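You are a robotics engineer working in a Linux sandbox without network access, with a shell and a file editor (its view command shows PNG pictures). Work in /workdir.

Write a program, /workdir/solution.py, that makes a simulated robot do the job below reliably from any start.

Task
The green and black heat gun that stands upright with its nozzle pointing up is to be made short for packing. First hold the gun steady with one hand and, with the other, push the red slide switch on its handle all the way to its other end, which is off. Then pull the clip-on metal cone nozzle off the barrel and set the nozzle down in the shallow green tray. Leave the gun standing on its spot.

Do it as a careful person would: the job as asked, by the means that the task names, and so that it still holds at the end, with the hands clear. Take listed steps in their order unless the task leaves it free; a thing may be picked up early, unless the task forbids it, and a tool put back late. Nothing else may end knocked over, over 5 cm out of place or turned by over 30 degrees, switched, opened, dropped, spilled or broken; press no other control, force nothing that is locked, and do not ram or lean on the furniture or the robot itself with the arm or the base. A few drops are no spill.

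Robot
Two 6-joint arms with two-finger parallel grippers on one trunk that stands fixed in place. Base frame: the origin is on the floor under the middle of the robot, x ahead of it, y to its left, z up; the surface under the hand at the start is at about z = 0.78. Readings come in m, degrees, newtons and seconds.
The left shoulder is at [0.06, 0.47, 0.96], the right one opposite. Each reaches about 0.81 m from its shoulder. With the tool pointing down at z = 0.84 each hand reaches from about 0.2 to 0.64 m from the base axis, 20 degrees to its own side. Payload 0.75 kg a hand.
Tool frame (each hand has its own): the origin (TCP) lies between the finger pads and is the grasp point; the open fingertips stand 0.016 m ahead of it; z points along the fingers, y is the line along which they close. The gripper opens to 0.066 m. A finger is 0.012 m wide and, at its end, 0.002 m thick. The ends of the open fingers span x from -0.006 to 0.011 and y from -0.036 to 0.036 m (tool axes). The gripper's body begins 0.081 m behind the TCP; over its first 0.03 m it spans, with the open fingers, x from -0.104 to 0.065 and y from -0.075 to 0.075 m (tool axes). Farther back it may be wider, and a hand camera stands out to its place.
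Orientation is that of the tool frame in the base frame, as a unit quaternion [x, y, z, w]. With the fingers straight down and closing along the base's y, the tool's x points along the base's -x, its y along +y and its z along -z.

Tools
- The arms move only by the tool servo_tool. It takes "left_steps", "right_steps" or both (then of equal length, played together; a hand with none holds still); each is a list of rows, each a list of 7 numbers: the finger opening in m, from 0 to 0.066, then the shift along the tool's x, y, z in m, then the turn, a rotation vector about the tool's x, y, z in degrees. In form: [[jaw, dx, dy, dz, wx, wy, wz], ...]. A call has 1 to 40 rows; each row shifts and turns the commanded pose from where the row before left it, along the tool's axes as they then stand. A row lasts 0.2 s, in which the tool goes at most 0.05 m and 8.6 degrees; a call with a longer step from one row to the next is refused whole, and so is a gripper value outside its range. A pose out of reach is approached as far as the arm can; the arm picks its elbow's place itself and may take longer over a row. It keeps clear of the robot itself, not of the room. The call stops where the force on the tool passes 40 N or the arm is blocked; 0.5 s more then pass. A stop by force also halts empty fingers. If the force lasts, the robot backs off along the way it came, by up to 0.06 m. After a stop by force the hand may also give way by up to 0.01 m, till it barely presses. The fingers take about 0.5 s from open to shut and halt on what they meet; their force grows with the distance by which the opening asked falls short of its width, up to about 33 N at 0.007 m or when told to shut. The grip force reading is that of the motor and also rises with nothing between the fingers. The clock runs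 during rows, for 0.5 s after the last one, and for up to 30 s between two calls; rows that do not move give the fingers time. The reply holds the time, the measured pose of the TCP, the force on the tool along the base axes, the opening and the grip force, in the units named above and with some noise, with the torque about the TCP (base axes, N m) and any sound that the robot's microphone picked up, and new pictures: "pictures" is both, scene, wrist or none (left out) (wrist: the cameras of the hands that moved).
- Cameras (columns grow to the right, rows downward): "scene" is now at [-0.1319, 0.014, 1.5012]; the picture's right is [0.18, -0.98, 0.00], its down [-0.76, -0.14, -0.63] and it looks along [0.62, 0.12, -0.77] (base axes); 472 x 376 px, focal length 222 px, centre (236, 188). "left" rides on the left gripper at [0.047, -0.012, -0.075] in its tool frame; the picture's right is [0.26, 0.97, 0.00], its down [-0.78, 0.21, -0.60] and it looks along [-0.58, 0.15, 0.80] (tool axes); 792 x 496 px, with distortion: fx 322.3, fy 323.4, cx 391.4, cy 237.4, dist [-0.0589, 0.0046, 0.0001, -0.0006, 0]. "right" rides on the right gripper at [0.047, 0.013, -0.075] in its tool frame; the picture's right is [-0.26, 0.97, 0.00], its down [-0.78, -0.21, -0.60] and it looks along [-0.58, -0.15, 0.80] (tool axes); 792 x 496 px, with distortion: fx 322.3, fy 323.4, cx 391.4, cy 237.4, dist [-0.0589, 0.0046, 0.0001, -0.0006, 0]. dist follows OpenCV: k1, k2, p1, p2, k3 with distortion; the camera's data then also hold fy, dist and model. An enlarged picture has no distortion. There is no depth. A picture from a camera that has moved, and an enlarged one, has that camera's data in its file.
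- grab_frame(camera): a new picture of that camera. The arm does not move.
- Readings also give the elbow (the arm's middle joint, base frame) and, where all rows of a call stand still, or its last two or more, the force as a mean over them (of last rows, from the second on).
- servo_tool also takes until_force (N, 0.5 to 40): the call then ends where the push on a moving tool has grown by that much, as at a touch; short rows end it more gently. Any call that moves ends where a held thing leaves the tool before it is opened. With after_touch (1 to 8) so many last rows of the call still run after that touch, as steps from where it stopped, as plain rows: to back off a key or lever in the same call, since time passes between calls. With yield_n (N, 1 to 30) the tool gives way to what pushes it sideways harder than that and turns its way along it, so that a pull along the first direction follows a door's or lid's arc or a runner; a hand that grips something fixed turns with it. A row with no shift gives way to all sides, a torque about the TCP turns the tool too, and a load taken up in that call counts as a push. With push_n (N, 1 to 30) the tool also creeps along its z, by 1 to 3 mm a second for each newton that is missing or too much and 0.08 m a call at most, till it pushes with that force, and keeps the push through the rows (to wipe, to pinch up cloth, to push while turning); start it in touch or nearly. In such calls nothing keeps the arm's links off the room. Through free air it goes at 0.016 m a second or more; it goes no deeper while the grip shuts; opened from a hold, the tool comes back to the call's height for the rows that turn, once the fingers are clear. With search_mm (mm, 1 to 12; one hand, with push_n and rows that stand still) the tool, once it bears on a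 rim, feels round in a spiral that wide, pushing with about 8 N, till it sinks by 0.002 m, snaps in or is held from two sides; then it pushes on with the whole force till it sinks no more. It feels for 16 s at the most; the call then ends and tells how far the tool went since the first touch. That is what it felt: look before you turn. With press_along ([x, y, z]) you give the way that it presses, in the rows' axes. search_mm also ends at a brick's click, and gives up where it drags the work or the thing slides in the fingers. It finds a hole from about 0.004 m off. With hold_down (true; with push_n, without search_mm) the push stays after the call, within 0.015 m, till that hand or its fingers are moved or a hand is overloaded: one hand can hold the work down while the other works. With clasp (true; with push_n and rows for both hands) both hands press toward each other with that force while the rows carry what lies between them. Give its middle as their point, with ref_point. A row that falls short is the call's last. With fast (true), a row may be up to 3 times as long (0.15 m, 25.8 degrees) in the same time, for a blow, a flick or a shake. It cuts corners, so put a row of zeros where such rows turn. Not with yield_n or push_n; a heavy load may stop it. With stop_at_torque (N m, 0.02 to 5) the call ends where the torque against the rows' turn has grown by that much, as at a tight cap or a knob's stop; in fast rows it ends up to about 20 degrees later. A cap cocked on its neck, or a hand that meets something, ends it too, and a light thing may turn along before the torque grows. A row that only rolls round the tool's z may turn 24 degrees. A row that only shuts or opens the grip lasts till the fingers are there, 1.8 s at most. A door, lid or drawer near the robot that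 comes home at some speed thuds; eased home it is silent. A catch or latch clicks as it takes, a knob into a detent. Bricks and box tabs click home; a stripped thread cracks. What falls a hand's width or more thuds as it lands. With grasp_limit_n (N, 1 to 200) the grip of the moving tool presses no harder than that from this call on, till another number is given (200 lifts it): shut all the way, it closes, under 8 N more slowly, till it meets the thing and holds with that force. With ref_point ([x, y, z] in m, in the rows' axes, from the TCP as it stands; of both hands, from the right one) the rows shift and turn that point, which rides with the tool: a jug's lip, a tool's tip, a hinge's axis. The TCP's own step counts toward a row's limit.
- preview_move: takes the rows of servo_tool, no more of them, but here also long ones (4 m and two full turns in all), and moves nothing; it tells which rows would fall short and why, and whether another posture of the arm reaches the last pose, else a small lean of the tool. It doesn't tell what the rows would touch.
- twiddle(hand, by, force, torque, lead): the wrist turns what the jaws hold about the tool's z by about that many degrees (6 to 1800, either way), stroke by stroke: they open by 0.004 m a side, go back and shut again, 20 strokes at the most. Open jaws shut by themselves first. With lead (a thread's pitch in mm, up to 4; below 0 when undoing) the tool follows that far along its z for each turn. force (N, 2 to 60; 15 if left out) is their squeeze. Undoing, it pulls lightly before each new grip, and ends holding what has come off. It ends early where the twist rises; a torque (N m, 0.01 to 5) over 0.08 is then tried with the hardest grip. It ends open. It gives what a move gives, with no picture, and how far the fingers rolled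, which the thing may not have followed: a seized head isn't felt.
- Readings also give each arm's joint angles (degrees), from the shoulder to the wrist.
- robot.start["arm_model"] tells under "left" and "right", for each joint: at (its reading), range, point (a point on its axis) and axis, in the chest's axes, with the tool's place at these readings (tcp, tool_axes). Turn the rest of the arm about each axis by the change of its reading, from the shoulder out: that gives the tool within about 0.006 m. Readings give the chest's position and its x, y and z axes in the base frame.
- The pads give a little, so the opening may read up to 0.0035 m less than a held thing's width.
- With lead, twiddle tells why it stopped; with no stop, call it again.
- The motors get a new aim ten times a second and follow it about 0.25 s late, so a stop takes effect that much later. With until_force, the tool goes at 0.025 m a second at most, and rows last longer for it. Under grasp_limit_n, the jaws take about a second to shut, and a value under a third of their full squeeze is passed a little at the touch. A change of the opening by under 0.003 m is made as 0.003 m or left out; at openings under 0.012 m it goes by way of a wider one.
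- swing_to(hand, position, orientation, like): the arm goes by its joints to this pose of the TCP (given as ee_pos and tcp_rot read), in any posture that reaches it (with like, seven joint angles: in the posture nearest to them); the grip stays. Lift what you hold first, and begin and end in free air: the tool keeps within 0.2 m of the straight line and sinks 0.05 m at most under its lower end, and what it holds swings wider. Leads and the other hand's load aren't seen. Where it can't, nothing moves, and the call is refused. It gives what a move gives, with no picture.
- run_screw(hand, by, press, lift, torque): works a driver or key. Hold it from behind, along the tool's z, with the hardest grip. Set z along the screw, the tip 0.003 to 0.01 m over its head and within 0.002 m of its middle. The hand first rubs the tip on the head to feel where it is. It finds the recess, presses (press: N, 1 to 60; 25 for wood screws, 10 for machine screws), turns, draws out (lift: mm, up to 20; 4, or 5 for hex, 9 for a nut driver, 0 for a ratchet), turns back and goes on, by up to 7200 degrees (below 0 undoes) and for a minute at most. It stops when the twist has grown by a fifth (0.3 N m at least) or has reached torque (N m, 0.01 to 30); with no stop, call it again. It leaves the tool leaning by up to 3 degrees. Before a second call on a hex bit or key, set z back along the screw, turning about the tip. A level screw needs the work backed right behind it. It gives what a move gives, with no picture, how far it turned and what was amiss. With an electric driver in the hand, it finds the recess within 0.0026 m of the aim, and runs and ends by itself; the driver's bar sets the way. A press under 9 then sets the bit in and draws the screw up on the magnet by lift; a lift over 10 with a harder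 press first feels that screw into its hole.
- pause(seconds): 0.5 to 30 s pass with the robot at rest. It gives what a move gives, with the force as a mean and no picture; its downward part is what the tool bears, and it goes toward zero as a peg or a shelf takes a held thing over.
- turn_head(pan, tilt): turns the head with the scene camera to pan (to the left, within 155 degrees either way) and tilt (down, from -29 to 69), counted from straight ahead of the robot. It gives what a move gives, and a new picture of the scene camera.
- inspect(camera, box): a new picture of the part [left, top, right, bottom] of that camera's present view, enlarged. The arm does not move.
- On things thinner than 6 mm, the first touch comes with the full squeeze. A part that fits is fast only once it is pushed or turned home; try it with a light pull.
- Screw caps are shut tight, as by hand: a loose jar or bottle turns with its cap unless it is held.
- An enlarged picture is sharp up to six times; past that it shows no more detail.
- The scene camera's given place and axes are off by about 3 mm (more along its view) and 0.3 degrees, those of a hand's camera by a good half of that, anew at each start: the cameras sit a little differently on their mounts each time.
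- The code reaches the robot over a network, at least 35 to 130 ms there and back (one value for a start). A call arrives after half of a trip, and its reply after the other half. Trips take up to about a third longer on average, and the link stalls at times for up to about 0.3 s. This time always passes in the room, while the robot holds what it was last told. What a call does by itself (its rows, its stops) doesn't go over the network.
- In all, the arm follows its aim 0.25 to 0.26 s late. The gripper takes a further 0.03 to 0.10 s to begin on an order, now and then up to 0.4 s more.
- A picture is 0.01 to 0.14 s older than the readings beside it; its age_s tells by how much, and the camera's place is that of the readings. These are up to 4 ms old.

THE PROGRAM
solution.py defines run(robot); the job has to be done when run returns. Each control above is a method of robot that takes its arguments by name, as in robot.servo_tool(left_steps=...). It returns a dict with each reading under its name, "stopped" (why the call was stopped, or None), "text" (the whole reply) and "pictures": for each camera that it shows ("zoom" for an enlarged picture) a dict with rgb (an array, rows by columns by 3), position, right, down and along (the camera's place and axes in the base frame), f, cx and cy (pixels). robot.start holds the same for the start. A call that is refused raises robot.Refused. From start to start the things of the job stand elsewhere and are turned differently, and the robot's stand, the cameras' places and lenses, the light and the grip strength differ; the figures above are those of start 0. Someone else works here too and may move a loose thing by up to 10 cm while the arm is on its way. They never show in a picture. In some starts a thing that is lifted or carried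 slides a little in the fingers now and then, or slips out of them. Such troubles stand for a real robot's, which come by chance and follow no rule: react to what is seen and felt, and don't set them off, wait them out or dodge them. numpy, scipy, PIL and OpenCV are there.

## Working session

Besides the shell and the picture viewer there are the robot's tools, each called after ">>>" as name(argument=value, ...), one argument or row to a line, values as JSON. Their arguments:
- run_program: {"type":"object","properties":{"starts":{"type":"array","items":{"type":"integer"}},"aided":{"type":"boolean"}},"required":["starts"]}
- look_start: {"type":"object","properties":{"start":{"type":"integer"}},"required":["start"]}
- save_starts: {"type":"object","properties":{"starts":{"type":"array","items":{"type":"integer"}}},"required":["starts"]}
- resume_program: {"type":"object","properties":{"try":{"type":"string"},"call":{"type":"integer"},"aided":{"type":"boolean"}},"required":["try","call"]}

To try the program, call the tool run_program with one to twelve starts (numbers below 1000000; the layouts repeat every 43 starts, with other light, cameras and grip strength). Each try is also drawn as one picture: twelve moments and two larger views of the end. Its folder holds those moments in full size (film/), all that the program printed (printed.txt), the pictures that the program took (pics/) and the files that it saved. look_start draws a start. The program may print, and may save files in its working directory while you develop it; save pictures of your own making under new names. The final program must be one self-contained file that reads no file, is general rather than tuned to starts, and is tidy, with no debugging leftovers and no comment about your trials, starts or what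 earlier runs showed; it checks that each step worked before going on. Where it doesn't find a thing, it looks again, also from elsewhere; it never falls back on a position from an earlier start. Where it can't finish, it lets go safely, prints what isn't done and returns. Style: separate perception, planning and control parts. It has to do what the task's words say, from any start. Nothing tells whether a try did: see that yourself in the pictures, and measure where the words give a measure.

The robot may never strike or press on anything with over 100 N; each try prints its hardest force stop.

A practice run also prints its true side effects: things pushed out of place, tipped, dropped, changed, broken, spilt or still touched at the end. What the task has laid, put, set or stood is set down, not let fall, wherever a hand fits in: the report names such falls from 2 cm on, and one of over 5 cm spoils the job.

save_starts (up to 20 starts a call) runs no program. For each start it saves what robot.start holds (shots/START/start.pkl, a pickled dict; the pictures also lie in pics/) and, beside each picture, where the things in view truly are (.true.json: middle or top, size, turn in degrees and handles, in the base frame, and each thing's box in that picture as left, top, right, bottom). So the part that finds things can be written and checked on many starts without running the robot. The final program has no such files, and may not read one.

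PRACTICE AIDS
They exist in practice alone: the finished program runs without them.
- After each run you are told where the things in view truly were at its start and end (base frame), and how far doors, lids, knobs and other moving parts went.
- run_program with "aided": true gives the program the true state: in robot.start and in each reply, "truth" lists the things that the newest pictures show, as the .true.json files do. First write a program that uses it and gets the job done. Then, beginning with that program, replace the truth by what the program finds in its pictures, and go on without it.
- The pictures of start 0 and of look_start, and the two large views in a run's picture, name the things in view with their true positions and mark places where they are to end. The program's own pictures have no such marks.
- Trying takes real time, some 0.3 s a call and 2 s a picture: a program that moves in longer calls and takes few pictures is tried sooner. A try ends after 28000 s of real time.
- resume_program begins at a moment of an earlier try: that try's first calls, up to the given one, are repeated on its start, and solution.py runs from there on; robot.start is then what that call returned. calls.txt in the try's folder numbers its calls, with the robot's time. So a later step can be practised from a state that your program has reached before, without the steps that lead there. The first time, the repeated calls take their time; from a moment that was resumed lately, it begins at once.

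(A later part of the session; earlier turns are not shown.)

```bash
cd /workdir && ls && cat build.sh && wc -l parts/* exp/*
```

```text
__pycache__
build.sh
exp
k0.py
lay.py
m1.png
mont.py
parts
pics
runs
shape.pkl
shots
solution.py
start0
#!/bin/bash
# usage: build.sh files... -> solution.py
cd /workdir; cat "$@" > solution.py; python3 -m py_compile solution.py
   67 parts/00_head.py
   70 parts/10_kin.py
  141 parts/20_shapes.py
  172 parts/30_vision.py
  118 parts/50_arm.py
   40 exp/base.py
   19 exp/e1.py
   22 exp/e2.py
   17 exp/e3.py
   36 exp/e4.py
   48 exp/e5.py
   13 exp/e6.py
   41 exp/e7.py
   57 exp/fit0.py
   88 exp/model0.py
   10 exp/t0.py
    5 exp/t1.py
    7 exp/t2.py
   14 exp/t3.py
   49 exp/t4.py
   29 exp/t5.py
    7 exp/t6.py
    7 exp/t7.py
   26 exp/util.py
 1103 total
```

```bash
cd /workdir && cat parts/00_head.py parts/10_kin.py parts/20_shapes.py
```

```text
import numpy as np
import cv2
from scipy.spatial.transform import Rotation
from scipy.optimize import least_squares
from scipy import ndimage

UP = np.array([0.0, 0.0, 1.0])


def unit(v):
    v = np.asarray(v, float)
    return v / np.linalg.norm(v, axis=-1, keepdims=True)


def rot(vec):
    """Rotation matrix of a rotation vector in radians."""
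    return Rotation.from_rotvec(vec).as_matrix()


def rotvec(matrix):
    return Rotation.from_matrix(matrix).as_rotvec()


def pose(position, matrix=None):
    T = np.eye(4)
    T[:3, 3] = position
    if matrix is not None:
        T[:3, :3] = matrix
    return T


def inv(T):
    return pose(-T[:3, :3].T @ T[:3, 3], T[:3, :3].T)


def apply(T, points):
    return np.asarray(points, float) @ T[:3, :3].T + T[:3, 3]


def shifted(T, shift):
    """The pose T moved by a shift in base axes."""
    return pose(T[:3, 3] + shift, T[:3, :3])


def backed(T, distance):
    """The tool pose T drawn back along its fingers."""
    return shifted(T, -distance * T[:3, 2])


def tool_axes(azimuth, pitch, roll):
    """Fingers toward azimuth, pitched down; at roll 0 they close level with the camera below (radians)."""
    z = np.array([np.cos(pitch) * np.cos(azimuth), np.cos(pitch) * np.sin(azimuth), -np.sin(pitch)])
    y = np.array([-np.sin(azimuth), np.cos(azimuth), 0.0])
    x = np.cross(y, z)
    c, s = np.cos(roll), np.sin(roll)
    return np.column_stack([c * x + s * y, c * y - s * x, z])


def line(start, end, step, degrees):
    """Poses from just after start up to end, at most step metres and so many degrees apart."""
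    shift, turn = end[:3, 3] - start[:3, 3], rotvec(start[:3, :3].T @ end[:3, :3])
    count = int(max(1, np.ceil(np.linalg.norm(shift) / step), np.ceil(np.degrees(np.linalg.norm(turn)) / degrees)))
    return [pose(start[:3, 3] + shift * t, start[:3, :3] @ rot(turn * t)) for t in np.arange(1, count + 1) / count]


class Trouble(Exception):
    """A step could not be done."""


class Kinematics:
    """One arm: waist, shoulder, elbow and a spherical wrist. Angles are in radians."""
    UPPER, FORE, HAND = np.array([0.0596, 0.3]), 0.3, 0.1997

    def __init__(self, model, chest):
        used = [j for j, (lo, hi) in enumerate(model['range']) if hi > lo]
        self.used = used
        self.limits = np.radians(np.array(model['range'])[used])
        self.shoulder = np.array(model['point'][1]) + chest
        self.sign = float(np.sign(model['axis'][0][2]))

    def from_reading(self, degrees):
        return np.radians(np.array(degrees)[self.used])

    def to_reading(self, q):
        out = np.zeros(7)
        out[self.used] = np.degrees(q)
        return out.tolist()

    @staticmethod
    def _rz(a):
        c, s = np.cos(a), np.sin(a)
        return np.array([[c, -s, 0], [s, c, 0], [0, 0, 1.0]])

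    @staticmethod
    def _ry(a):
        c, s = np.cos(a), np.sin(a)
        return np.array([[c, 0, s], [0, 1.0, 0], [-s, 0, c]])

    def forward(self, q):
        """Tool pose, elbow and wrist."""
        upper = self._rz(self.sign * q[0]) @ self._ry(q[1])
        elbow = self.shoulder + upper @ [self.UPPER[0], 0, self.UPPER[1]]
        fore = upper @ self._ry(q[2])
        wrist = elbow + self.FORE * fore[:, 2]
        R = fore @ self._rz(self.sign * q[3]) @ self._ry(q[4]) @ self._rz(self.sign * q[5])
        return pose(wrist + self.HAND * R[:, 2], R), elbow, wrist

    def solutions(self, T, margin=0.0):
        """Elbow-up postures that reach the tool pose T with this margin to the joints' ends."""
        d = T[:3, 3] - self.HAND * T[:3, 2] - self.shoulder
        upper, lean = np.hypot(*self.UPPER), np.arctan2(*self.UPPER)
        span = np.linalg.norm(d)
        cos_bend = (span ** 2 - upper ** 2 - self.FORE ** 2) / (2 * upper * self.FORE)
        if abs(cos_bend) > 1:
            return []
        bend, waist = np.arccos(cos_bend), np.arctan2(d[1], d[0])
        lift = np.arctan2(np.hypot(d[0], d[1]), d[2]) - lean - np.arctan2(
            self.FORE * np.sin(bend), upper + self.FORE * cos_bend)
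        W = (self._rz(waist) @ self._ry(lift + bend + lean)).T @ T[:3, :3]
        found = []
        for s in (1, -1):
            q = np.array([self.sign * waist, lift, bend + lean,
                          self.sign * np.arctan2(s * W[1, 2], s * W[0, 2]),
                          s * np.arccos(np.clip(W[2, 2], -1, 1)),
                          self.sign * np.arctan2(s * W[2, 1], -s * W[2, 0])])
            if np.all(q > self.limits[:, 0] + margin) and np.all(q < self.limits[:, 1] - margin):
                found.append(q)
        return found

    def nearest(self, T, like, margin=0.0):
        found = self.solutions(T, margin)
        return min(found, key=lambda q: np.abs(q - like).sum()) if found else None

    def jacobian(self, q):
        """Shift of the TCP for each joint's turn."""
        here = self.forward(q)[0][:3, 3]
        return np.column_stack([(self.forward(q + 1e-6 * step)[0][:3, 3] - here) / 1e-6 for step in np.eye(6)])


# ----------------------------------------------------------------------------------------------
# Shapes. The gun's frame stands on the bench under the barrel, with x along the handle.
# ----------------------------------------------------------------------------------------------

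BACKGROUND, BLACK, GREEN, RED, BLUE, METAL, CAGE = range(7)

SLOPE = 0.411
SLIDE = np.array([-np.cos(SLOPE), 0.0, np.sin(SLOPE)])
SLIDE_NORMAL = np.array([np.sin(SLOPE), 0.0, np.cos(SLOPE)])
SWITCH_ON = np.array([0.0761, 0.0, 0.0886])
SWITCH_HALF = np.array([0.006, 0.0081, 0.0072])
SWITCH_TRAVEL = 0.016
HANDLE = pose([0, 0, 0.0883], rot([0, np.pi / 2 + 0.397, 0]))
BARREL_WIDTH = 0.056
COLLAR_WIDTH = 0.039
NOZZLE_FOOT = 0.236
NOZZLE_PROFILE = [(0.0, 0.0194), (0.0023, 0.0194), (0.009, 0.0194), (0.0158, 0.0194),
                  (0.0432, 0.0063), (0.06, 0.0048)]
TRAY_HALF = np.array([0.12, 0.085])
TRAY_HEIGHT, TRAY_FLOOR = 0.03, 0.004


def oval(a, b=None, power=2.0):
    t = np.arange(24) * np.pi / 12
    c, s = np.cos(t), np.sin(t)
    r = (np.abs(c) ** power + np.abs(s) ** power) ** (-1 / power)
    return np.column_stack([a * r * c, (b or a) * r * s])


def octagon(a, b, cut):
    half = np.array([[a, b - cut], [a - cut, b], [cut - a, b], [-a, b - cut]])
    return np.vstack([half, -half])


def loft(sections, colours, place=np.eye(4)):
    """Closed mesh through (height, outline) sections: corners, triangles and their colours."""
    k, n = len(sections[0][1]), len(sections)
    corners = np.vstack([np.c_[xy, np.full(k, z)] for z, xy in sections]
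                        + [[0, 0, sections[0][0]], [0, 0, sections[-1][0]]])
    faces, paint = [], []
    for j in range(k):
        after = (j + 1) % k
        for i in range(n - 1):
            a, b = i * k + j, i * k + after
            faces += [(a, b, b + k), (a, b + k, a + k)]
            paint += [colours[i]] * 2
        faces += [(n * k, after, j), (n * k + 1, (n - 1) * k + j, (n - 1) * k + after)]
        paint += [colours[0], colours[-1]]
    return apply(place, corners), np.array(faces), np.array(paint)


def block(half, cut, colour, place):
    a, b, h = half
    end, side = octagon(a - cut, b - cut, 1e-5), octagon(a, b, cut)
    return loft([(-h, end), (cut - h, side), (h - cut, side), (h, end)], [colour] * 3, place)


def nozzle_part(place=np.eye(4)):
    return loft([(z, oval(r)) for z, r in NOZZLE_PROFILE], [METAL, BLUE, METAL, METAL, METAL], place)


def switch_part(slid):
    return block(SWITCH_HALF, 0.0022, RED, pose(SWITCH_ON + slid * SLIDE, rot([0, SLOPE, 0])))


def gun_shape(slid=0.0, nozzle=True):
    """The gun with its switch slid so far toward off (None leaves the switch out)."""
    parts = [
        loft([(0, oval(0.0305, 0.0315, 3.2)), (0.0146, oval(0.0362, power=3.2)), (0.0939, oval(0.036, power=3.2)),
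              (0.123, oval(0.0364, 0.039, 2.3)), (0.1547, oval(0.0291)), (0.195, oval(0.0279)),
              (0.2285, oval(0.027))], [BLACK, GREEN, BLACK, BLACK, BLACK, CAGE]),
        loft([(0.02, oval(0.0238, 0.0197, 2.6)), (0.0541, oval(0.0238, 0.0197, 2.6)),
              (0.11, oval(0.0243, 0.0207, 2.6)), (0.1513, oval(0.0225, 0.0194, 2.6))], [GREEN, BLACK, BLACK], HANDLE),
        block([0.0109, 0.0355, 0.025], 0.0065, BLACK, pose([0.1548, 0, 0.025])),
        loft([(0.2285, oval(0.017)), (NOZZLE_FOOT if nozzle else 0.252, oval(0.017))], [METAL])]
    if slid is not None:
        parts.append(switch_part(slid))
    if nozzle:
        parts.append(nozzle_part(pose([0, 0, NOZZLE_FOOT])))
    return Shape(parts)


class Shape:
    """A coloured triangle mesh that tells which of its edges a camera sees."""

    def __init__(self, parts):
        first = np.cumsum([0] + [len(corners) for corners, _, _ in parts])
        self.corners = np.vstack([p[0] for p in parts])
        self.faces = np.vstack([p[1] + n for p, n in zip(parts, first)])
        self.paint = np.concatenate([p[2] for p in parts])
        sides = np.sort(self.faces[:, [0, 1, 1, 2, 2, 0]].reshape(-1, 2), axis=1)
        order = np.lexsort(sides.T)
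        self.edges, self.edge_faces = sides[order[::2]], (order // 3).reshape(-1, 2)

    def outline(self, view, place, spacing=5):
        """Points on the visible silhouette and colour borders, their outward directions in the
        picture, and the colours inside and outside of them."""
        Q = apply(inv(view.T) @ place, self.corners)
        a, b, c = (Q[self.faces[:, i]] for i in range(3))
        normal = np.cross(b - a, c - a)
        offset = np.sum(normal * a, axis=1)
        front = offset < 0
        one, two = self.edge_faces.T
        border = front[one] & front[two] & (self.paint[one] != self.paint[two])
        drawn = np.flatnonzero(((front[one] != front[two]) | border) & (Q[self.edges, 2].min(axis=1) > 0.02))
        uv = view.project(Q)
        run = uv[self.edges[:, 1]] - uv[self.edges[:, 0]]
        length = np.minimum(np.linalg.norm(run[drawn], axis=1), 40 * spacing)
        ends = np.cumsum(length)
        marks = np.arange(spacing / 2, length.sum(), spacing)
        index = np.searchsorted(ends, marks)
        edge, t = drawn[index], ((ends[index] - marks) / length[index])[:, None]
        start, end = self.edges[edge].T
        X = Q[start] * (1 - t) + Q[end] * t
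        a, b, c = a[front], b[front], c[front]
        through = (X @ np.cross(a, b).T <= 0) & (X @ np.cross(b, c).T <= 0) & (X @ np.cross(c, a).T <= 0)
        depth = offset[front] / (X @ normal[front].T - 1e-18)
        covered = (through & (depth > 0) & (depth < 1 - 0.002 / np.linalg.norm(X, axis=1)[:, None])).any(axis=1)
        keep = ~covered & view.contains(view.project(X), 4)
        edge, t, start, end = edge[keep], t[keep], start[keep], end[keep]
        inner = np.where(front[one[edge]], one[edge], two[edge])
        outer = one[edge] + two[edge] - inner
        outward = unit(run[edge][:, ::-1] * [1, -1] + 1e-9)
        outward *= -np.sign(np.sum(outward * (uv[self.faces[inner]].mean(axis=1) - uv[start]), axis=1))[:, None]
        points = self.corners[start] * (1 - t) + self.corners[end] * t
        return points, outward, self.paint[inner], np.where(front[outer], self.paint[outer], BACKGROUND)


# A finger's cross-sections in the tool frame: z, lowest x, highest x, thickness.
FINGER = [(0.016, -0.002, 0.010, 0.003), (-0.04, -0.015, 0.024, 0.02),
          (-0.05, -0.018, 0.033, 0.023), (-0.07, -0.02, 0.033, 0.023)]


def finger_pieces(opening, pad=0.0):
    """Convex pieces of both fingers, as corner points in the tool frame."""
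    return [np.array([[x, side * (opening / 2 + y), z + pad]
                      for z, low, high, thick in pair
                      for x in np.linspace(low - pad, high + pad, 3) for y in (-pad, thick + pad)])
            for side in (1, -1) for pair in zip(FINGER, FINGER[1:])]
```

```bash
cd /workdir && cat parts/30_vision.py parts/50_arm.py
```

```text
# ----------------------------------------------------------------------------------------------
# Perception
# ----------------------------------------------------------------------------------------------

class View:
    """A picture with its camera's data."""

    def __init__(self, picture):
        self.rgb = cv2.GaussianBlur(np.float32(picture['rgb']), (0, 0), 0.7)
        self.size = np.array(self.rgb.shape[1::-1])
        self.focal = np.array([picture['f'], picture.get('fy', picture['f'])])
        self.centre = np.array([picture['cx'], picture['cy']]) - 0.5
        self.dist = np.array(picture.get('dist', np.zeros(5)), float)
        axes = np.column_stack([picture['right'], picture['down'], picture['along']])
        self.T = pose(picture['position'], Rotation.from_matrix(axes).as_matrix())
        self.hidden = np.zeros(self.rgb.shape[:2], np.uint8)

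    def project(self, points):
        """Pixels of points in the camera's frame."""
        xy = points[..., :2] / np.maximum(points[..., 2:], 1e-3)
        r2 = np.minimum(np.sum(xy * xy, axis=-1, keepdims=True), 4.0)
        return self.focal * xy * (1 + r2 * (self.dist[0] + r2 * self.dist[1])) + self.centre

    def pixels(self, points):
        """Pixels of points in the base frame."""
        return self.project(apply(inv(self.T), points))

    def rays(self, pixels):
        """Directions in the base frame that these pixels look along."""
        seen = xy = (np.asarray(pixels, float) - self.centre) / self.focal
        for _ in range(6):
            r2 = np.sum(xy * xy, axis=-1, keepdims=True)
            xy = seen / (1 + r2 * (self.dist[0] + r2 * self.dist[1]))
        return unit(np.concatenate([xy, np.ones_like(xy[..., :1])], axis=-1)) @ self.T[:3, :3].T

    def contains(self, pixels, margin=0):
        return np.all((pixels >= margin) & (pixels <= self.size - 1 - margin), axis=-1)

    def sample(self, image, pixels):
        """Values of an image of this view's size at the nearest pixels."""
        at = np.clip(np.round(pixels).astype(int), 0, self.size - 1)
        return image[at[..., 1], at[..., 0]]

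    def hide(self, pieces, place=np.eye(4)):
        """Marks what these convex pieces cover as not to be trusted."""
        for piece in pieces:
            points = apply(inv(self.T) @ place, piece)
            points = points[points[:, 2] > 0.005]
            if len(points) > 2:
                hull = cv2.convexHull(np.clip(self.project(points), -4000, 4000).astype(np.int32))
                cv2.fillConvexPoly(self.hidden, hull, 1)

    def free(self, pixels):
        return self.contains(pixels) & (self.sample(self.hidden, pixels) == 0)


DARKNESS = np.array([-1, -1, -1]) / 3
TINTS = {GREEN: np.array([-0.5, 1, -0.5]), BLUE: np.array([-1.5, 0, 1.5]), RED: np.array([1, -0.5, -0.5])}


def edge_signals(inner, outer):
    """For each outline point, the mix of colour channels that should fall on the way outward."""
    mix = np.outer(outer == BACKGROUND, DARKNESS)
    for colour, tint in TINTS.items():
        mix[inner == colour] = tint
        mix[outer == colour] = -tint
    return mix


def find_edges(view, shape, place, reach):
    """Looks across the predicted outline, reach pixels either way, for the edges of the picture.
    Returns the outline's points, their directions, the pixels found and each one's weight."""
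    points, outward, inner, outer = shape.outline(view, place)
    mix, pixels = edge_signals(inner, outer), view.pixels(apply(place, points))
    use = mix.any(axis=1) & view.free(pixels)
    points, outward, inner, outer, mix, pixels = (v[use] for v in (points, outward, inner, outer, mix, pixels))
    if not use.any():
        return points, outward, pixels, np.zeros(0)
    steps = np.arange(-reach - 1.5, reach + 1.6, 0.5)
    across = pixels[:, None] + steps[:, None] * outward[:, None]
    along = (outward[:, ::-1] * [1, -1])[:, None]
    profile = sum(cv2.remap(view.rgb, np.float32(across + k * along), None, cv2.INTER_LINEAR,
                            borderMode=cv2.BORDER_REPLICATE) for k in (-1.5, 0, 1.5)) / 3
    signal = np.einsum('nsk,nk->ns', profile, mix)
    fall = (signal[:, :-4] - signal[:, 4:]) / (profile.mean(axis=(1, 2))[:, None] + 20)
    fall = np.where(((inner == METAL) & (outer == BACKGROUND))[:, None], np.abs(fall), fall)
    steps = steps[2:-2]
    row = np.arange(len(fall))
    best = np.argmax((fall * np.exp(-0.5 * (steps / reach) ** 2))[:, 1:-1], axis=1) + 1
    before, peak, after = fall[row, best - 1], fall[row, best], fall[row, best + 1]
    offset = steps[best] + 0.5 * np.clip(0.5 * (before - after) / (before - 2 * peak + after - 1e-9), -1, 1)
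    found = pixels + offset[:, None] * outward
    clear = (peak > 0.06) & (peak >= before) & (peak >= after) & view.free(found)
    trust = np.select([inner == CAGE, (inner == RED) | (inner == BLUE) | (outer == BLUE)], [0.5, 1.5], 1.0)
    return points, outward, found, clear * np.minimum(peak / 0.2, 1) * trust


def best_shifts(view, shape, place, reach, count):
    """The shifts in the picture, up to reach pixels, at which the outline matches best, with their scores."""
    points, outward, inner, outer = shape.outline(view, place, 8)
    pixels, mix = view.pixels(apply(place, points)), edge_signals(inner, outer)
    pad = int(reach) + 12
    soft = np.pad(cv2.GaussianBlur(view.rgb, (0, 0), 3), ((pad, pad), (pad, pad), (0, 0)), 'edge')
    level = soft.mean(axis=2) + 20
    tinted, dark, free = soft / level[..., None], -0.5 * np.log(level), np.pad(view.hidden == 0, pad)
    shifts = np.arange(-(int(reach) // 3), int(reach) // 3 + 1) * 3
    score = np.zeros((len(shifts), len(shifts)))
    for pixel, way, channels, colour in zip(pixels, outward, mix, inner):
        if channels.any() and (colour != METAL or channels.sum() == 0):
            inside, outside = (np.ix_(v + pad + shifts, u + pad + shifts)
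                               for u, v in np.round([pixel - 5 * way, pixel + 5 * way]).astype(int))
            fall = dark[inside] - dark[outside] if channels.sum() else (tinted[inside] - tinted[outside]) @ channels
            score += np.clip(fall / 0.25, -0.3, 1) * (free[inside] & free[outside]) * (3 if colour == RED else 1)
    rows, columns = np.nonzero(score == ndimage.maximum_filter(score, 5))
    order = np.argsort(-score[rows, columns])[:count]
    return [(np.array([shifts[columns[i]], shifts[rows[i]]]), score[rows[i], columns[i]]) for i in order]


class Fit:
    """A shape's pose as found in a picture, the share of its outline that matched, and how many points did."""

    def __init__(self, place, share, support):
        self.place, self.share, self.support = place, share, support


def refine_pose(view, shape, prior, pivot, spread, start=None, reaches=(12, 8, 5, 3, 3)):
    """Fits the outline to the picture. The pose may leave the prior by a turn about the pivot and a
    shift; spread holds the six standard deviations of these, in base axes."""
    def moved(x):
        turn = rot(x[:3])
        return pose(pivot + x[3:] - turn @ pivot, turn) @ prior

    spread, x = np.asarray(spread, float), np.zeros(6)
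    if start is not None:
        change = start @ inv(prior)
        x = np.r_[rotvec(change[:3, :3]), apply(change, pivot) - pivot]
    share = support = 0
    for reach in reaches:
        points, outward, found, weight = find_edges(view, shape, moved(x), reach)
        if np.count_nonzero(weight) < 12:
            return Fit(prior, 0, 0)

        def misses(x):
            return np.sum((view.pixels(apply(moved(x), points)) - found) * outward, axis=1)

        miss, scale = misses(x), reach / 4
        slopes = np.column_stack([(misses(x + 1e-6 * e) - miss) / 1e-6 for e in np.eye(6)])
        step = np.zeros(6)
        for i in range(10):
            soft = scale * (3 if i < 2 else 1)
            w = 0.3 * weight ** 2 / (soft ** 2 + (miss + slopes @ step) ** 2)
            step = np.linalg.solve(slopes.T @ (slopes * w[:, None]) + np.diag(spread ** -2),
                                   -slopes.T @ (w * miss) - x / spread ** 2)
        x = x + step
        matched = (np.abs(misses(x)) < 1.5) & (weight > 0)
        share, support = matched.mean(), int(matched.sum())
    return Fit(moved(x), share, support)


def search_pose(view, shape, prior, pivot, spread, reach):
    """Like refine_pose, for a prior that may be reach pixels off."""
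    points = shape.outline(view, prior, 8)[0]
    if len(points) < 10:
        return Fit(prior, 0, 0)
    eye, middle = view.T[:3, 3], apply(prior, points.mean(axis=0))
    pixel, distance = view.pixels(middle), np.linalg.norm(middle - eye)
    fits = [refine_pose(view, shape, prior, pivot, spread,
                        shifted(prior, eye + distance * view.rays(pixel + shift) - middle), (16, 12, 8, 5, 3, 3))
            for shift, _ in best_shifts(view, shape, prior, reach, 3)]
    return max(fits, key=lambda fit: fit.support * fit.share)


# ----------------------------------------------------------------------------------------------
# Control
# ----------------------------------------------------------------------------------------------

OPEN = 0.066


class Arm:
    """Moves one arm. Friction lets each joint rest anywhere in a band round its aim, so the aims
    sent are set ahead of the wanted path by the edge of that band."""

    def __init__(self, robot, name, start):
        self.robot, self.name = robot, name
        self.kin = Kinematics(start['arm_model'][name], np.array(start['chest position']))
        self.read(start)
        self.jaw = OPEN
        self.aim, self.bias = self.T.copy(), np.zeros(6)

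    def read(self, reply):
        self.reply = reply
        self.T = pose(reply[self.name + '_ee_pos'], Rotation.from_quat(reply[self.name + '_tcp_rot']).as_matrix())
        self.q = self.kin.from_reading(reply[self.name + '_joint angles'])
        self.force = np.array(reply[self.name + '_contact_force'])
        self.width = reply[self.name + '_grip_width']

    def joints(self, T, like=None):
        q = self.kin.nearest(T, self.q if like is None else like)
        if q is None:
            raise Trouble(f'the {self.name} arm cannot reach a pose')
        return q

    def band(self, q):
        """Reading minus aim for each joint while it turns forward and while it turns back."""
        T, _, wrist = self.kin.forward(q)
        near, far = (np.linalg.norm((p - self.kin.shoulder)[:2]) for p in (wrist, T[:3, 3]))
        forward = np.radians([-0.16, 1.3 * (near - 0.27), 0.02, -0.2, -0.03, -0.2])
        back = np.radians([0.16, 2.8 * near + 1.8 * far, 0.82, 0.2, 0.38, 0.2])
        return forward + self.bias, back + self.bias

    def lag(self):
        here = self.kin.nearest(self.T, self.q)
        aimed = self.kin.nearest(self.aim, self.q)
        return np.mean(self.band(self.q), axis=0) if here is None or aimed is None else here - aimed

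    def learn_bias(self):
        lag = self.lag()
        self.bias += lag - np.clip(lag, *self.band(self.q))

    def aims_along(self, poses):
        """Aims that carry the tool through these poses."""
        q, lag, aims = self.joints(self.T), self.lag(), []
        for T in poses:
            target = self.joints(T, q)
            forward, back = self.band(target)
            turning = np.clip((target - q) / np.radians(0.05), -1, 1)
            edge = np.where(turning > 0, forward, back)
            lag = np.clip(lag + np.abs(turning) * (edge - lag), forward, back)
            if not aims:
                aims.append(self.kin.forward(q - lag)[0])
            q = target
            aims.append(self.kin.forward(q - lag)[0])
        return aims

    def rows(self, aims):
        """Rows of servo_tool that lead through these aims."""
        rows = []
        for goal in aims:
            for T in line(self.aim, goal, 0.045, 8.0):
                step = inv(self.aim) @ T
                rows.append([self.jaw, *step[:3, 3].tolist(), *np.degrees(rotvec(step[:3, :3])).tolist()])
                self.aim = T
        return rows

    def send(self, aims, **options):
        """Runs through the aims. Tells whether the arm was let go all the way."""
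        for first in range(0, len(aims), 18):
            self.read(self.robot.servo_tool(**{self.name + '_steps': self.rows(aims[first:first + 18])}, **options))
            if self.reply['stopped']:
                self.bias = np.zeros(6)
                self.aim = self.kin.forward(self.q - np.mean(self.band(self.q), axis=0))[0]
                return False
        return True

    def move(self, T, step=0.015, via=()):
        """Goes in straight lines through free air."""
        poses = []
        for goal in (*via, T):
            poses += line(poses[-1] if poses else self.T, goal, step, 5.0)
        done = self.send(self.aims_along(poses))
        self.learn_bias()
        return done

    def settle(self, T, tolerance=0.001, step=0.01):
        """Goes to a pose and corrects until the reading is close to it."""
        for _ in range(4):
            if not self.move(T, step) or np.linalg.norm(self.T[:3, 3] - T[:3, 3]) < tolerance:
                break
        return np.linalg.norm(self.T[:3, 3] - T[:3, 3])

    def swing(self, q):
        """Goes to a posture by the joints."""
        T = self.kin.forward(q)[0]
        self.read(self.robot.swing_to(hand=self.name, position=T[:3, 3].tolist(), like=self.kin.to_reading(q),
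                                      orientation=Rotation.from_matrix(T[:3, :3]).as_quat().tolist()))
        self.aim, self.bias = T, np.zeros(6)
        self.learn_bias()

    def grip(self, opening, **options):
        self.jaw = opening
        self.send([self.aim] * 2, **options)

    def view(self):
        """A picture of the hand's camera with its own fingers masked."""
        view = View(self.robot.grab_frame(camera=self.name)['pictures'][self.name])
        view.hide(finger_pieces(self.width, 0.002), self.T)
        return view
```

```bash
cd /workdir && cat exp/util.py exp/e7.py; cat lay.py; python3 lay.py
```

```text
np.set_printoptions(precision=4, suppress=True, linewidth=200)
from PIL import Image
def truth_of(reply):
    return {th['name']+('T' if 'top' in th else ''):th for th in reply.get('truth',[])}
def gun_truth(reply):
    tr=truth_of(reply); g=tr['standing heat gun']; yaw=np.radians(g['yaw']-90); R=rot([0,0,yaw])
    if 'clip-on cone nozzle' in tr: n=tr['clip-on cone nozzle']['centre']
    else: n=np.array(g['centre'])-0.065*R[:,0]
    return pose([n[0],n[1],0.78],R)
def tstr(reply):
    tr=truth_of(reply); g=tr.get('standing heat gun',{}); n=tr.get('clip-on cone nozzle',{})
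    return f"gun {g.get('centre')} y{g.get('yaw')} t{g.get('tilt')} sw {tr.get('standing heat gun switch',{}).get('now')} noz {n.get('centre')} t{n.get('tilt')}"
def overlay(view,shape,place,name=None):
    im=(255*(view.rgb/255.)**0.7).astype(np.uint8); im[view.hidden>0]=im[view.hidden>0]*[1,0.8,0.8]
    for u in view.pixels(apply(place,shape.outline(view,place,3)[0])): im[int(round(u[1])),int(round(u[0]))]=(255,255,0)
    if name: Image.fromarray(im).save(name)
    return im
def montage(ims,cols,fn):
    h=max(i.shape[0] for i in ims);w=max(i.shape[1] for i in ims)
    W=np.zeros((h*((len(ims)+cols-1)//cols),w*cols,3),np.uint8)
    for k,i in enumerate(ims): W[h*(k//cols):h*(k//cols)+i.shape[0],w*(k%cols):w*(k%cols)+i.shape[1]]=i
    Image.fromarray(W).save(fn)
def rep(a,tag,T=None):
    e='' if T is None else f'err {np.round(1000*(a.T[:3,3]-T[:3,3]),1)}'
    print(f'{tag:9s}{a.name[0]} t={a.reply["clock"]}',a.T[:3,3],e,'F',a.force,'w',a.width,a.reply[a.name+'_grip_force'],a.reply['stopped'] or '',tstr(a.reply))
NV=[0]
def look(a,G,shape,wide=False):
    v=a.view()
    f=search_pose(v,shape,G,a.T[:3,3],[.05]*3+[.01]*3,70) if wide else refine_pose(v,shape,G,a.T[:3,3],[.02]*3+[.004]*3)
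    NV[0]+=1; overlay(v,shape,f.place,f'ov{NV[0]:02d}.png'); d=f.place@inv(G)
    if wide: print('  look',NV[0],a.name,'share %.2f'%f.share,f.support,'d mm',np.round(1000*(apply(d,a.T[:3,3])-a.T[:3,3]),1),'deg',np.round(np.degrees(rotvec(d[:3,:3])),1))
    return f.place
def az_of(a,p):
    d=p-a.kin.shoulder; return np.arctan2(d[1],d[0])

import pickle
K=np.degrees([1.0,2.4,4.0,1.0,1.3,1.0])
def both(robot,L,R,qL,qR,n=4):
    rl=L.rows([L.kin.forward(qL)[0]]); rr=R.rows([R.kin.forward(qR)[0]]); m=max(len(rl),len(rr))+n
    rl+=[[L.jaw,0,0,0,0,0,0]]*(m-len(rl)); rr+=[[R.jaw,0,0,0,0,0,0]]*(m-len(rr))
    r=robot.servo_tool(left_steps=rl,right_steps=rr); L.read(r); R.read(r); return r
def run(robot):
    G=gun_truth(robot.start); L,R=Arm(robot,'left',robot.start),Arm(robot,'right',robot.start); shape=gun_shape()
    H=inv(G)@pose(G[:3,3]+[0,0,0.175],tool_axes(az_of(R,G[:3,3]),np.radians(0),0)); H=H@pose([-0.004,0,0.004])
    R.swing(R.joints(backed(G@H,0.17),np.radians([50,0,120,0,-30,0]))); GR=G
    R.settle(backed(GR@H,0.10),0.003); GR=look(R,GR,shape,True)
    for back in (0.055,0.02,0.0):
        T=backed(GR@H,back); R.settle(T,0.002); GR=look(R,GR,shape)
    R.grip(0.0); rep(R,'grip')
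    Rn=inv(G)[:3,:3]@tool_axes(az_of(L,G[:3,3]),np.radians(PITCH),0)
    N=pose(np.array([0,0,0.246])-Rn@[0.004,0,0.0],Rn); GL=G
    L.swing(L.joints(backed(GL@N,0.17)))
    L.settle(backed(GL@N,0.09),0.003); GL=look(L,GL,shape,True)
    for back in (0.04,0.015,0.0):
        T=backed(GL@N,back); L.settle(T,0.0015); GL=look(L,GL,shape)
    L.grip(0.0); rep(L,'grip'); R.read(L.reply); z0=L.T[2,3]; zr=R.T[2,3]
    base={a:(a.joints(a.T)-np.mean(a.band(a.q),axis=0),a.kin.jacobian(a.q)[2]/K) for a in (L,R)}; log=[]
    for f in range(0,46,3):
        qL=base[L][0]+base[L][1]*f; qR=base[R][0]-base[R][1]*min(f+3,24)
        r=both(robot,L,R,qL,qR)
        mf=lambda a:np.array(r.get(a.name+'_mean force',a.force))
        log.append((f,qL,L.q,mf(L),r['left_ft_torque'],qR,R.q,mf(R),r['right_ft_torque']))
        print(f,'dz %.1f %.1f'%(1000*(L.T[2,3]-z0),1000*(R.T[2,3]-zr)),'L',np.round(mf(L)),np.round(np.degrees(L.q-qL),1)[[1,2,4]],'R',np.round(mf(R)),np.round(np.degrees(R.q-qR),1)[[1,2,4]],tstr(r),r['stopped'] or '',r.get('heard',''))
        if r['stopped'] or L.T[2,3]-z0>0.02: break
    pickle.dump(log,open('log.pkl','wb'))
PITCH=5
import json,pickle,glob,sys,os
import numpy as np
for i in sorted(int(d) for d in os.listdir('shots')):
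    seen={}
    for c in ['scene','left','right']:
        t=json.load(open(f'shots/{i}/pics/000_{c}.true.json'))
        for th in t['things']:
            seen[th['name']+('T' if 'top' in th else '')]=th
    s=pickle.load(open(f'shots/{i}/start.pkl','rb'))
    g=seen['standing heat gun'];n=seen['clip-on cone nozzle'];t=seen['passed trayT']
    d=np.array(g['centre'])-n['centre']
    sw=seen.get('standing heat gun switch',{})
    print(i,'noz',n['centre'],'hdir %4.0f'%((g['yaw']-90+180)%360-180),'r %.3f'%np.hypot(*d[:2]),sw.get('now'),'tray',t['top'],t['yaw'],'L',s['left_ee_pos'][:2],'R',s['right_ee_pos'][:2],[(k,v.get('centre',v.get('top')),v['size'],v['yaw']) for k,v in seen.items() if k not in('standing heat gun','standing heat gun switch','clip-on cone nozzle','passed trayT','passed tray')])
0 noz [0.493, -0.009, 1.046] hdir -164 r 0.065 0.016 tray [0.36, 0.246, 0.784] 5.0 L [0.2553, 0.1384] R [0.2779, -0.0867] []
1 noz [0.41, -0.187, 1.046] hdir  -93 r 0.065 0.016 tray [0.384, 0.221, 0.784] 40.0 L [0.2998, 0.4698] R [0.3108, -0.2806] []
2 noz [0.437, -0.067, 1.046] hdir  128 r 0.065 0.016 tray [0.327, 0.224, 0.784] -13.0 L [0.3105, 0.1707] R [0.3005, -0.4698] [('parts tray', [0.446, -0.5, 0.84], [0.3, 0.2, 0.12], 89.0)]
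3 noz [0.326, -0.096, 1.046] hdir   15 r 0.065 0.016 tray [0.366, 0.271, 0.784] -8.0 L [0.2636, 0.1219] R [0.2627, -0.1239] []
4 noz [0.401, 0.02, 1.046] hdir  -87 r 0.065 0.016 tray [0.363, 0.216, 0.784] -116.0 L [0.2578, 0.1339] R [0.2722, -0.0997] []
5 noz [0.451, -0.15, 1.046] hdir  103 r 0.065 0.016 tray [0.437, 0.3, 0.784] 6.0 L [0.2683, 0.111] R [0.2566, -0.1347] []
6 noz [0.385, -0.131, 1.046] hdir  160 r 0.065 0.016 tray [0.386, 0.171, 0.784] 177.0 L [0.3003, 0.4697] R [0.2545, -0.1393] []
7 noz [0.336, -0.135, 1.046] hdir   19 r 0.065 None tray [0.387, 0.164, 0.784] -177.0 L [0.3002, 0.4696] R [0.3, -0.1894] []
8 noz [0.35, -0.351, 1.046] hdir  110 r 0.065 0.016 tray [0.371, -0.007, 0.784] 142.0 L [0.3006, 0.4702] R [0.2668, -0.4071] [('parts tray', [0.39, -0.663, 0.84], [0.3, 0.2, 0.12], 89.0)]
9 noz [0.349, 0.062, 1.046] hdir  -95 r 0.065 0.016 tray [0.447, 0.29, 0.784] 115.0 L [0.2613, 0.1273] R [0.3004, -0.4704] [('parts tray', [0.44, -0.483, 0.84], [0.3, 0.2, 0.12], 89.0)]
10 noz [0.449, -0.159, 1.046] hdir  158 r 0.065 0.016 tray [0.524, 0.144, 0.784] -100.0 L [0.3002, 0.4706] R [0.3037, -0.183] []
11 noz [0.466, -0.004, 1.046] hdir -139 r 0.065 0.016 tray [0.334, 0.227, 0.784] 13.0 L [0.26, 0.128] R [0.2644, -0.1192] []
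12 noz [0.4, -0.29, 1.046] hdir   94 r 0.065 0.016 tray [0.423, 0.177, 0.784] -83.0 L [0.3, 0.4699] R [0.3441, -0.4009] [('parts tray', [0.39, -0.611, 0.84], [0.3, 0.2, 0.12], 89.0)]
13 noz [0.281, -0.11, 1.046] hdir    2 r 0.065 0.016 tray [0.37, 0.303, 0.784] 114.0 L [0.2699, 0.1082] R [0.2909, -0.2027] []
14 noz [0.264, -0.135, 1.046] hdir  -47 r 0.065 0.016 tray [0.361, 0.173, 0.784] -168.0 L [0.3006, 0.4696] R [0.2778, -0.3132] []
15 noz [0.439, 0.006, 1.046] hdir  -73 r 0.065 0.016 tray [0.491, 0.229, 0.784] -151.0 L [0.258, 0.1337] R [0.2743, -0.0955] []
16 noz [0.297, -0.059, 1.046] hdir   13 r 0.065 0.016 tray [0.424, 0.309, 0.784] -42.0 L [0.2709, 0.1052] R [0.2656, -0.117] []
17 noz [0.401, 0.078, 1.046] hdir  -66 r 0.065 0.016 tray [0.414, 0.385, 0.784] 24.0 L [0.2832, 0.2128] R [0.3005, -0.4703] [('parts tray', [0.39, -0.393, 0.84], [0.3, 0.2, 0.12], 89.0)]
18 noz [0.527, -0.051, 1.046] hdir -136 r 0.064 0.016 tray [0.438, 0.298, 0.784] 97.0 L [0.2628, 0.1234] R [0.2615, -0.1259] []
19 noz [0.539, -0.016, 1.046] hdir -171 r 0.065 0.016 tray [0.376, 0.227, 0.784] 73.0 L [0.2628, 0.1227] R [0.2691, -0.108] []
20 noz [0.374, -0.272, 1.046] hdir -135 r 0.065 0.016 tray [0.366, 0.03, 0.784] 120.0 L [0.3006, 0.4705] R [0.2564, -0.3312] []
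21 noz [0.347, -0.195, 1.046] hdir  -33 r 0.065 0.016 tray [0.395, 0.121, 0.784] 164.0 L [0.3005, 0.4704] R [0.2682, -0.232] []
22 noz [0.407, -0.172, 1.046] hdir -171 r 0.065 0.016 tray [0.445, 0.141, 0.784] -68.0 L [0.3004, 0.4703] R [0.2761, -0.2229] []
23 noz [0.406, 0.09, 1.046] hdir -129 r 0.065 0.016 tray [0.354, 0.302, 0.784] -11.0 L [0.2769, 0.2217] R [0.3006, -0.4697] [('parts tray', [0.44, -0.449, 0.84], [0.3, 0.2, 0.12], 89.0)]
24 noz [0.43, -0.043, 1.046] hdir  -92 r 0.065 0.016 tray [0.422, 0.212, 0.784] -160.0 L [0.2775, 0.0877] R [0.2545, -0.1388] []
25 noz [0.449, -0.104, 1.046] hdir -116 r 0.065 0.016 tray [0.397, 0.126, 0.784] -7.0 L [0.3005, 0.4703] R [0.2712, -0.2286] [('parts tray', [0.39, -0.497, 0.84], [0.3, 0.2, 0.12], 89.0)]
26 noz [0.486, -0.037, 1.046] hdir -128 r 0.065 0.016 tray [0.406, 0.224, 0.784] 82.0 L [0.2791, 0.08] R [0.2682, -0.1106] []
27 noz [0.363, -0.141, 1.046] hdir -124 r 0.065 0.016 tray [0.379, 0.297, 0.784] 28.0 L [0.3001, 0.4703] R [0.2759, -0.2229] []
28 noz [0.378, 0.008, 1.046] hdir -131 r 0.065 0.016 tray [0.383, 0.286, 0.784] -26.0 L [0.2593, 0.1309] R [0.2753, -0.092] []
29 noz [0.537, 0.082, 1.046] hdir  -58 r 0.065 0.016 tray [0.433, 0.343, 0.784] -144.0 L [0.3071, 0.1768] R [0.2848, -0.0677] []
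30 noz [0.271, -0.165, 1.046] hdir   15 r 0.065 0.016 tray [0.358, 0.071, 0.784] 37.0 L [0.3003, 0.4701] R [0.3066, -0.2854] []
31 noz [0.266, -0.305, 1.046] hdir  -53 r 0.065 0.016 tray [0.408, -0.096, 0.784] 92.0 L [0.3002, 0.4698] R [0.274, -0.3168] []
```

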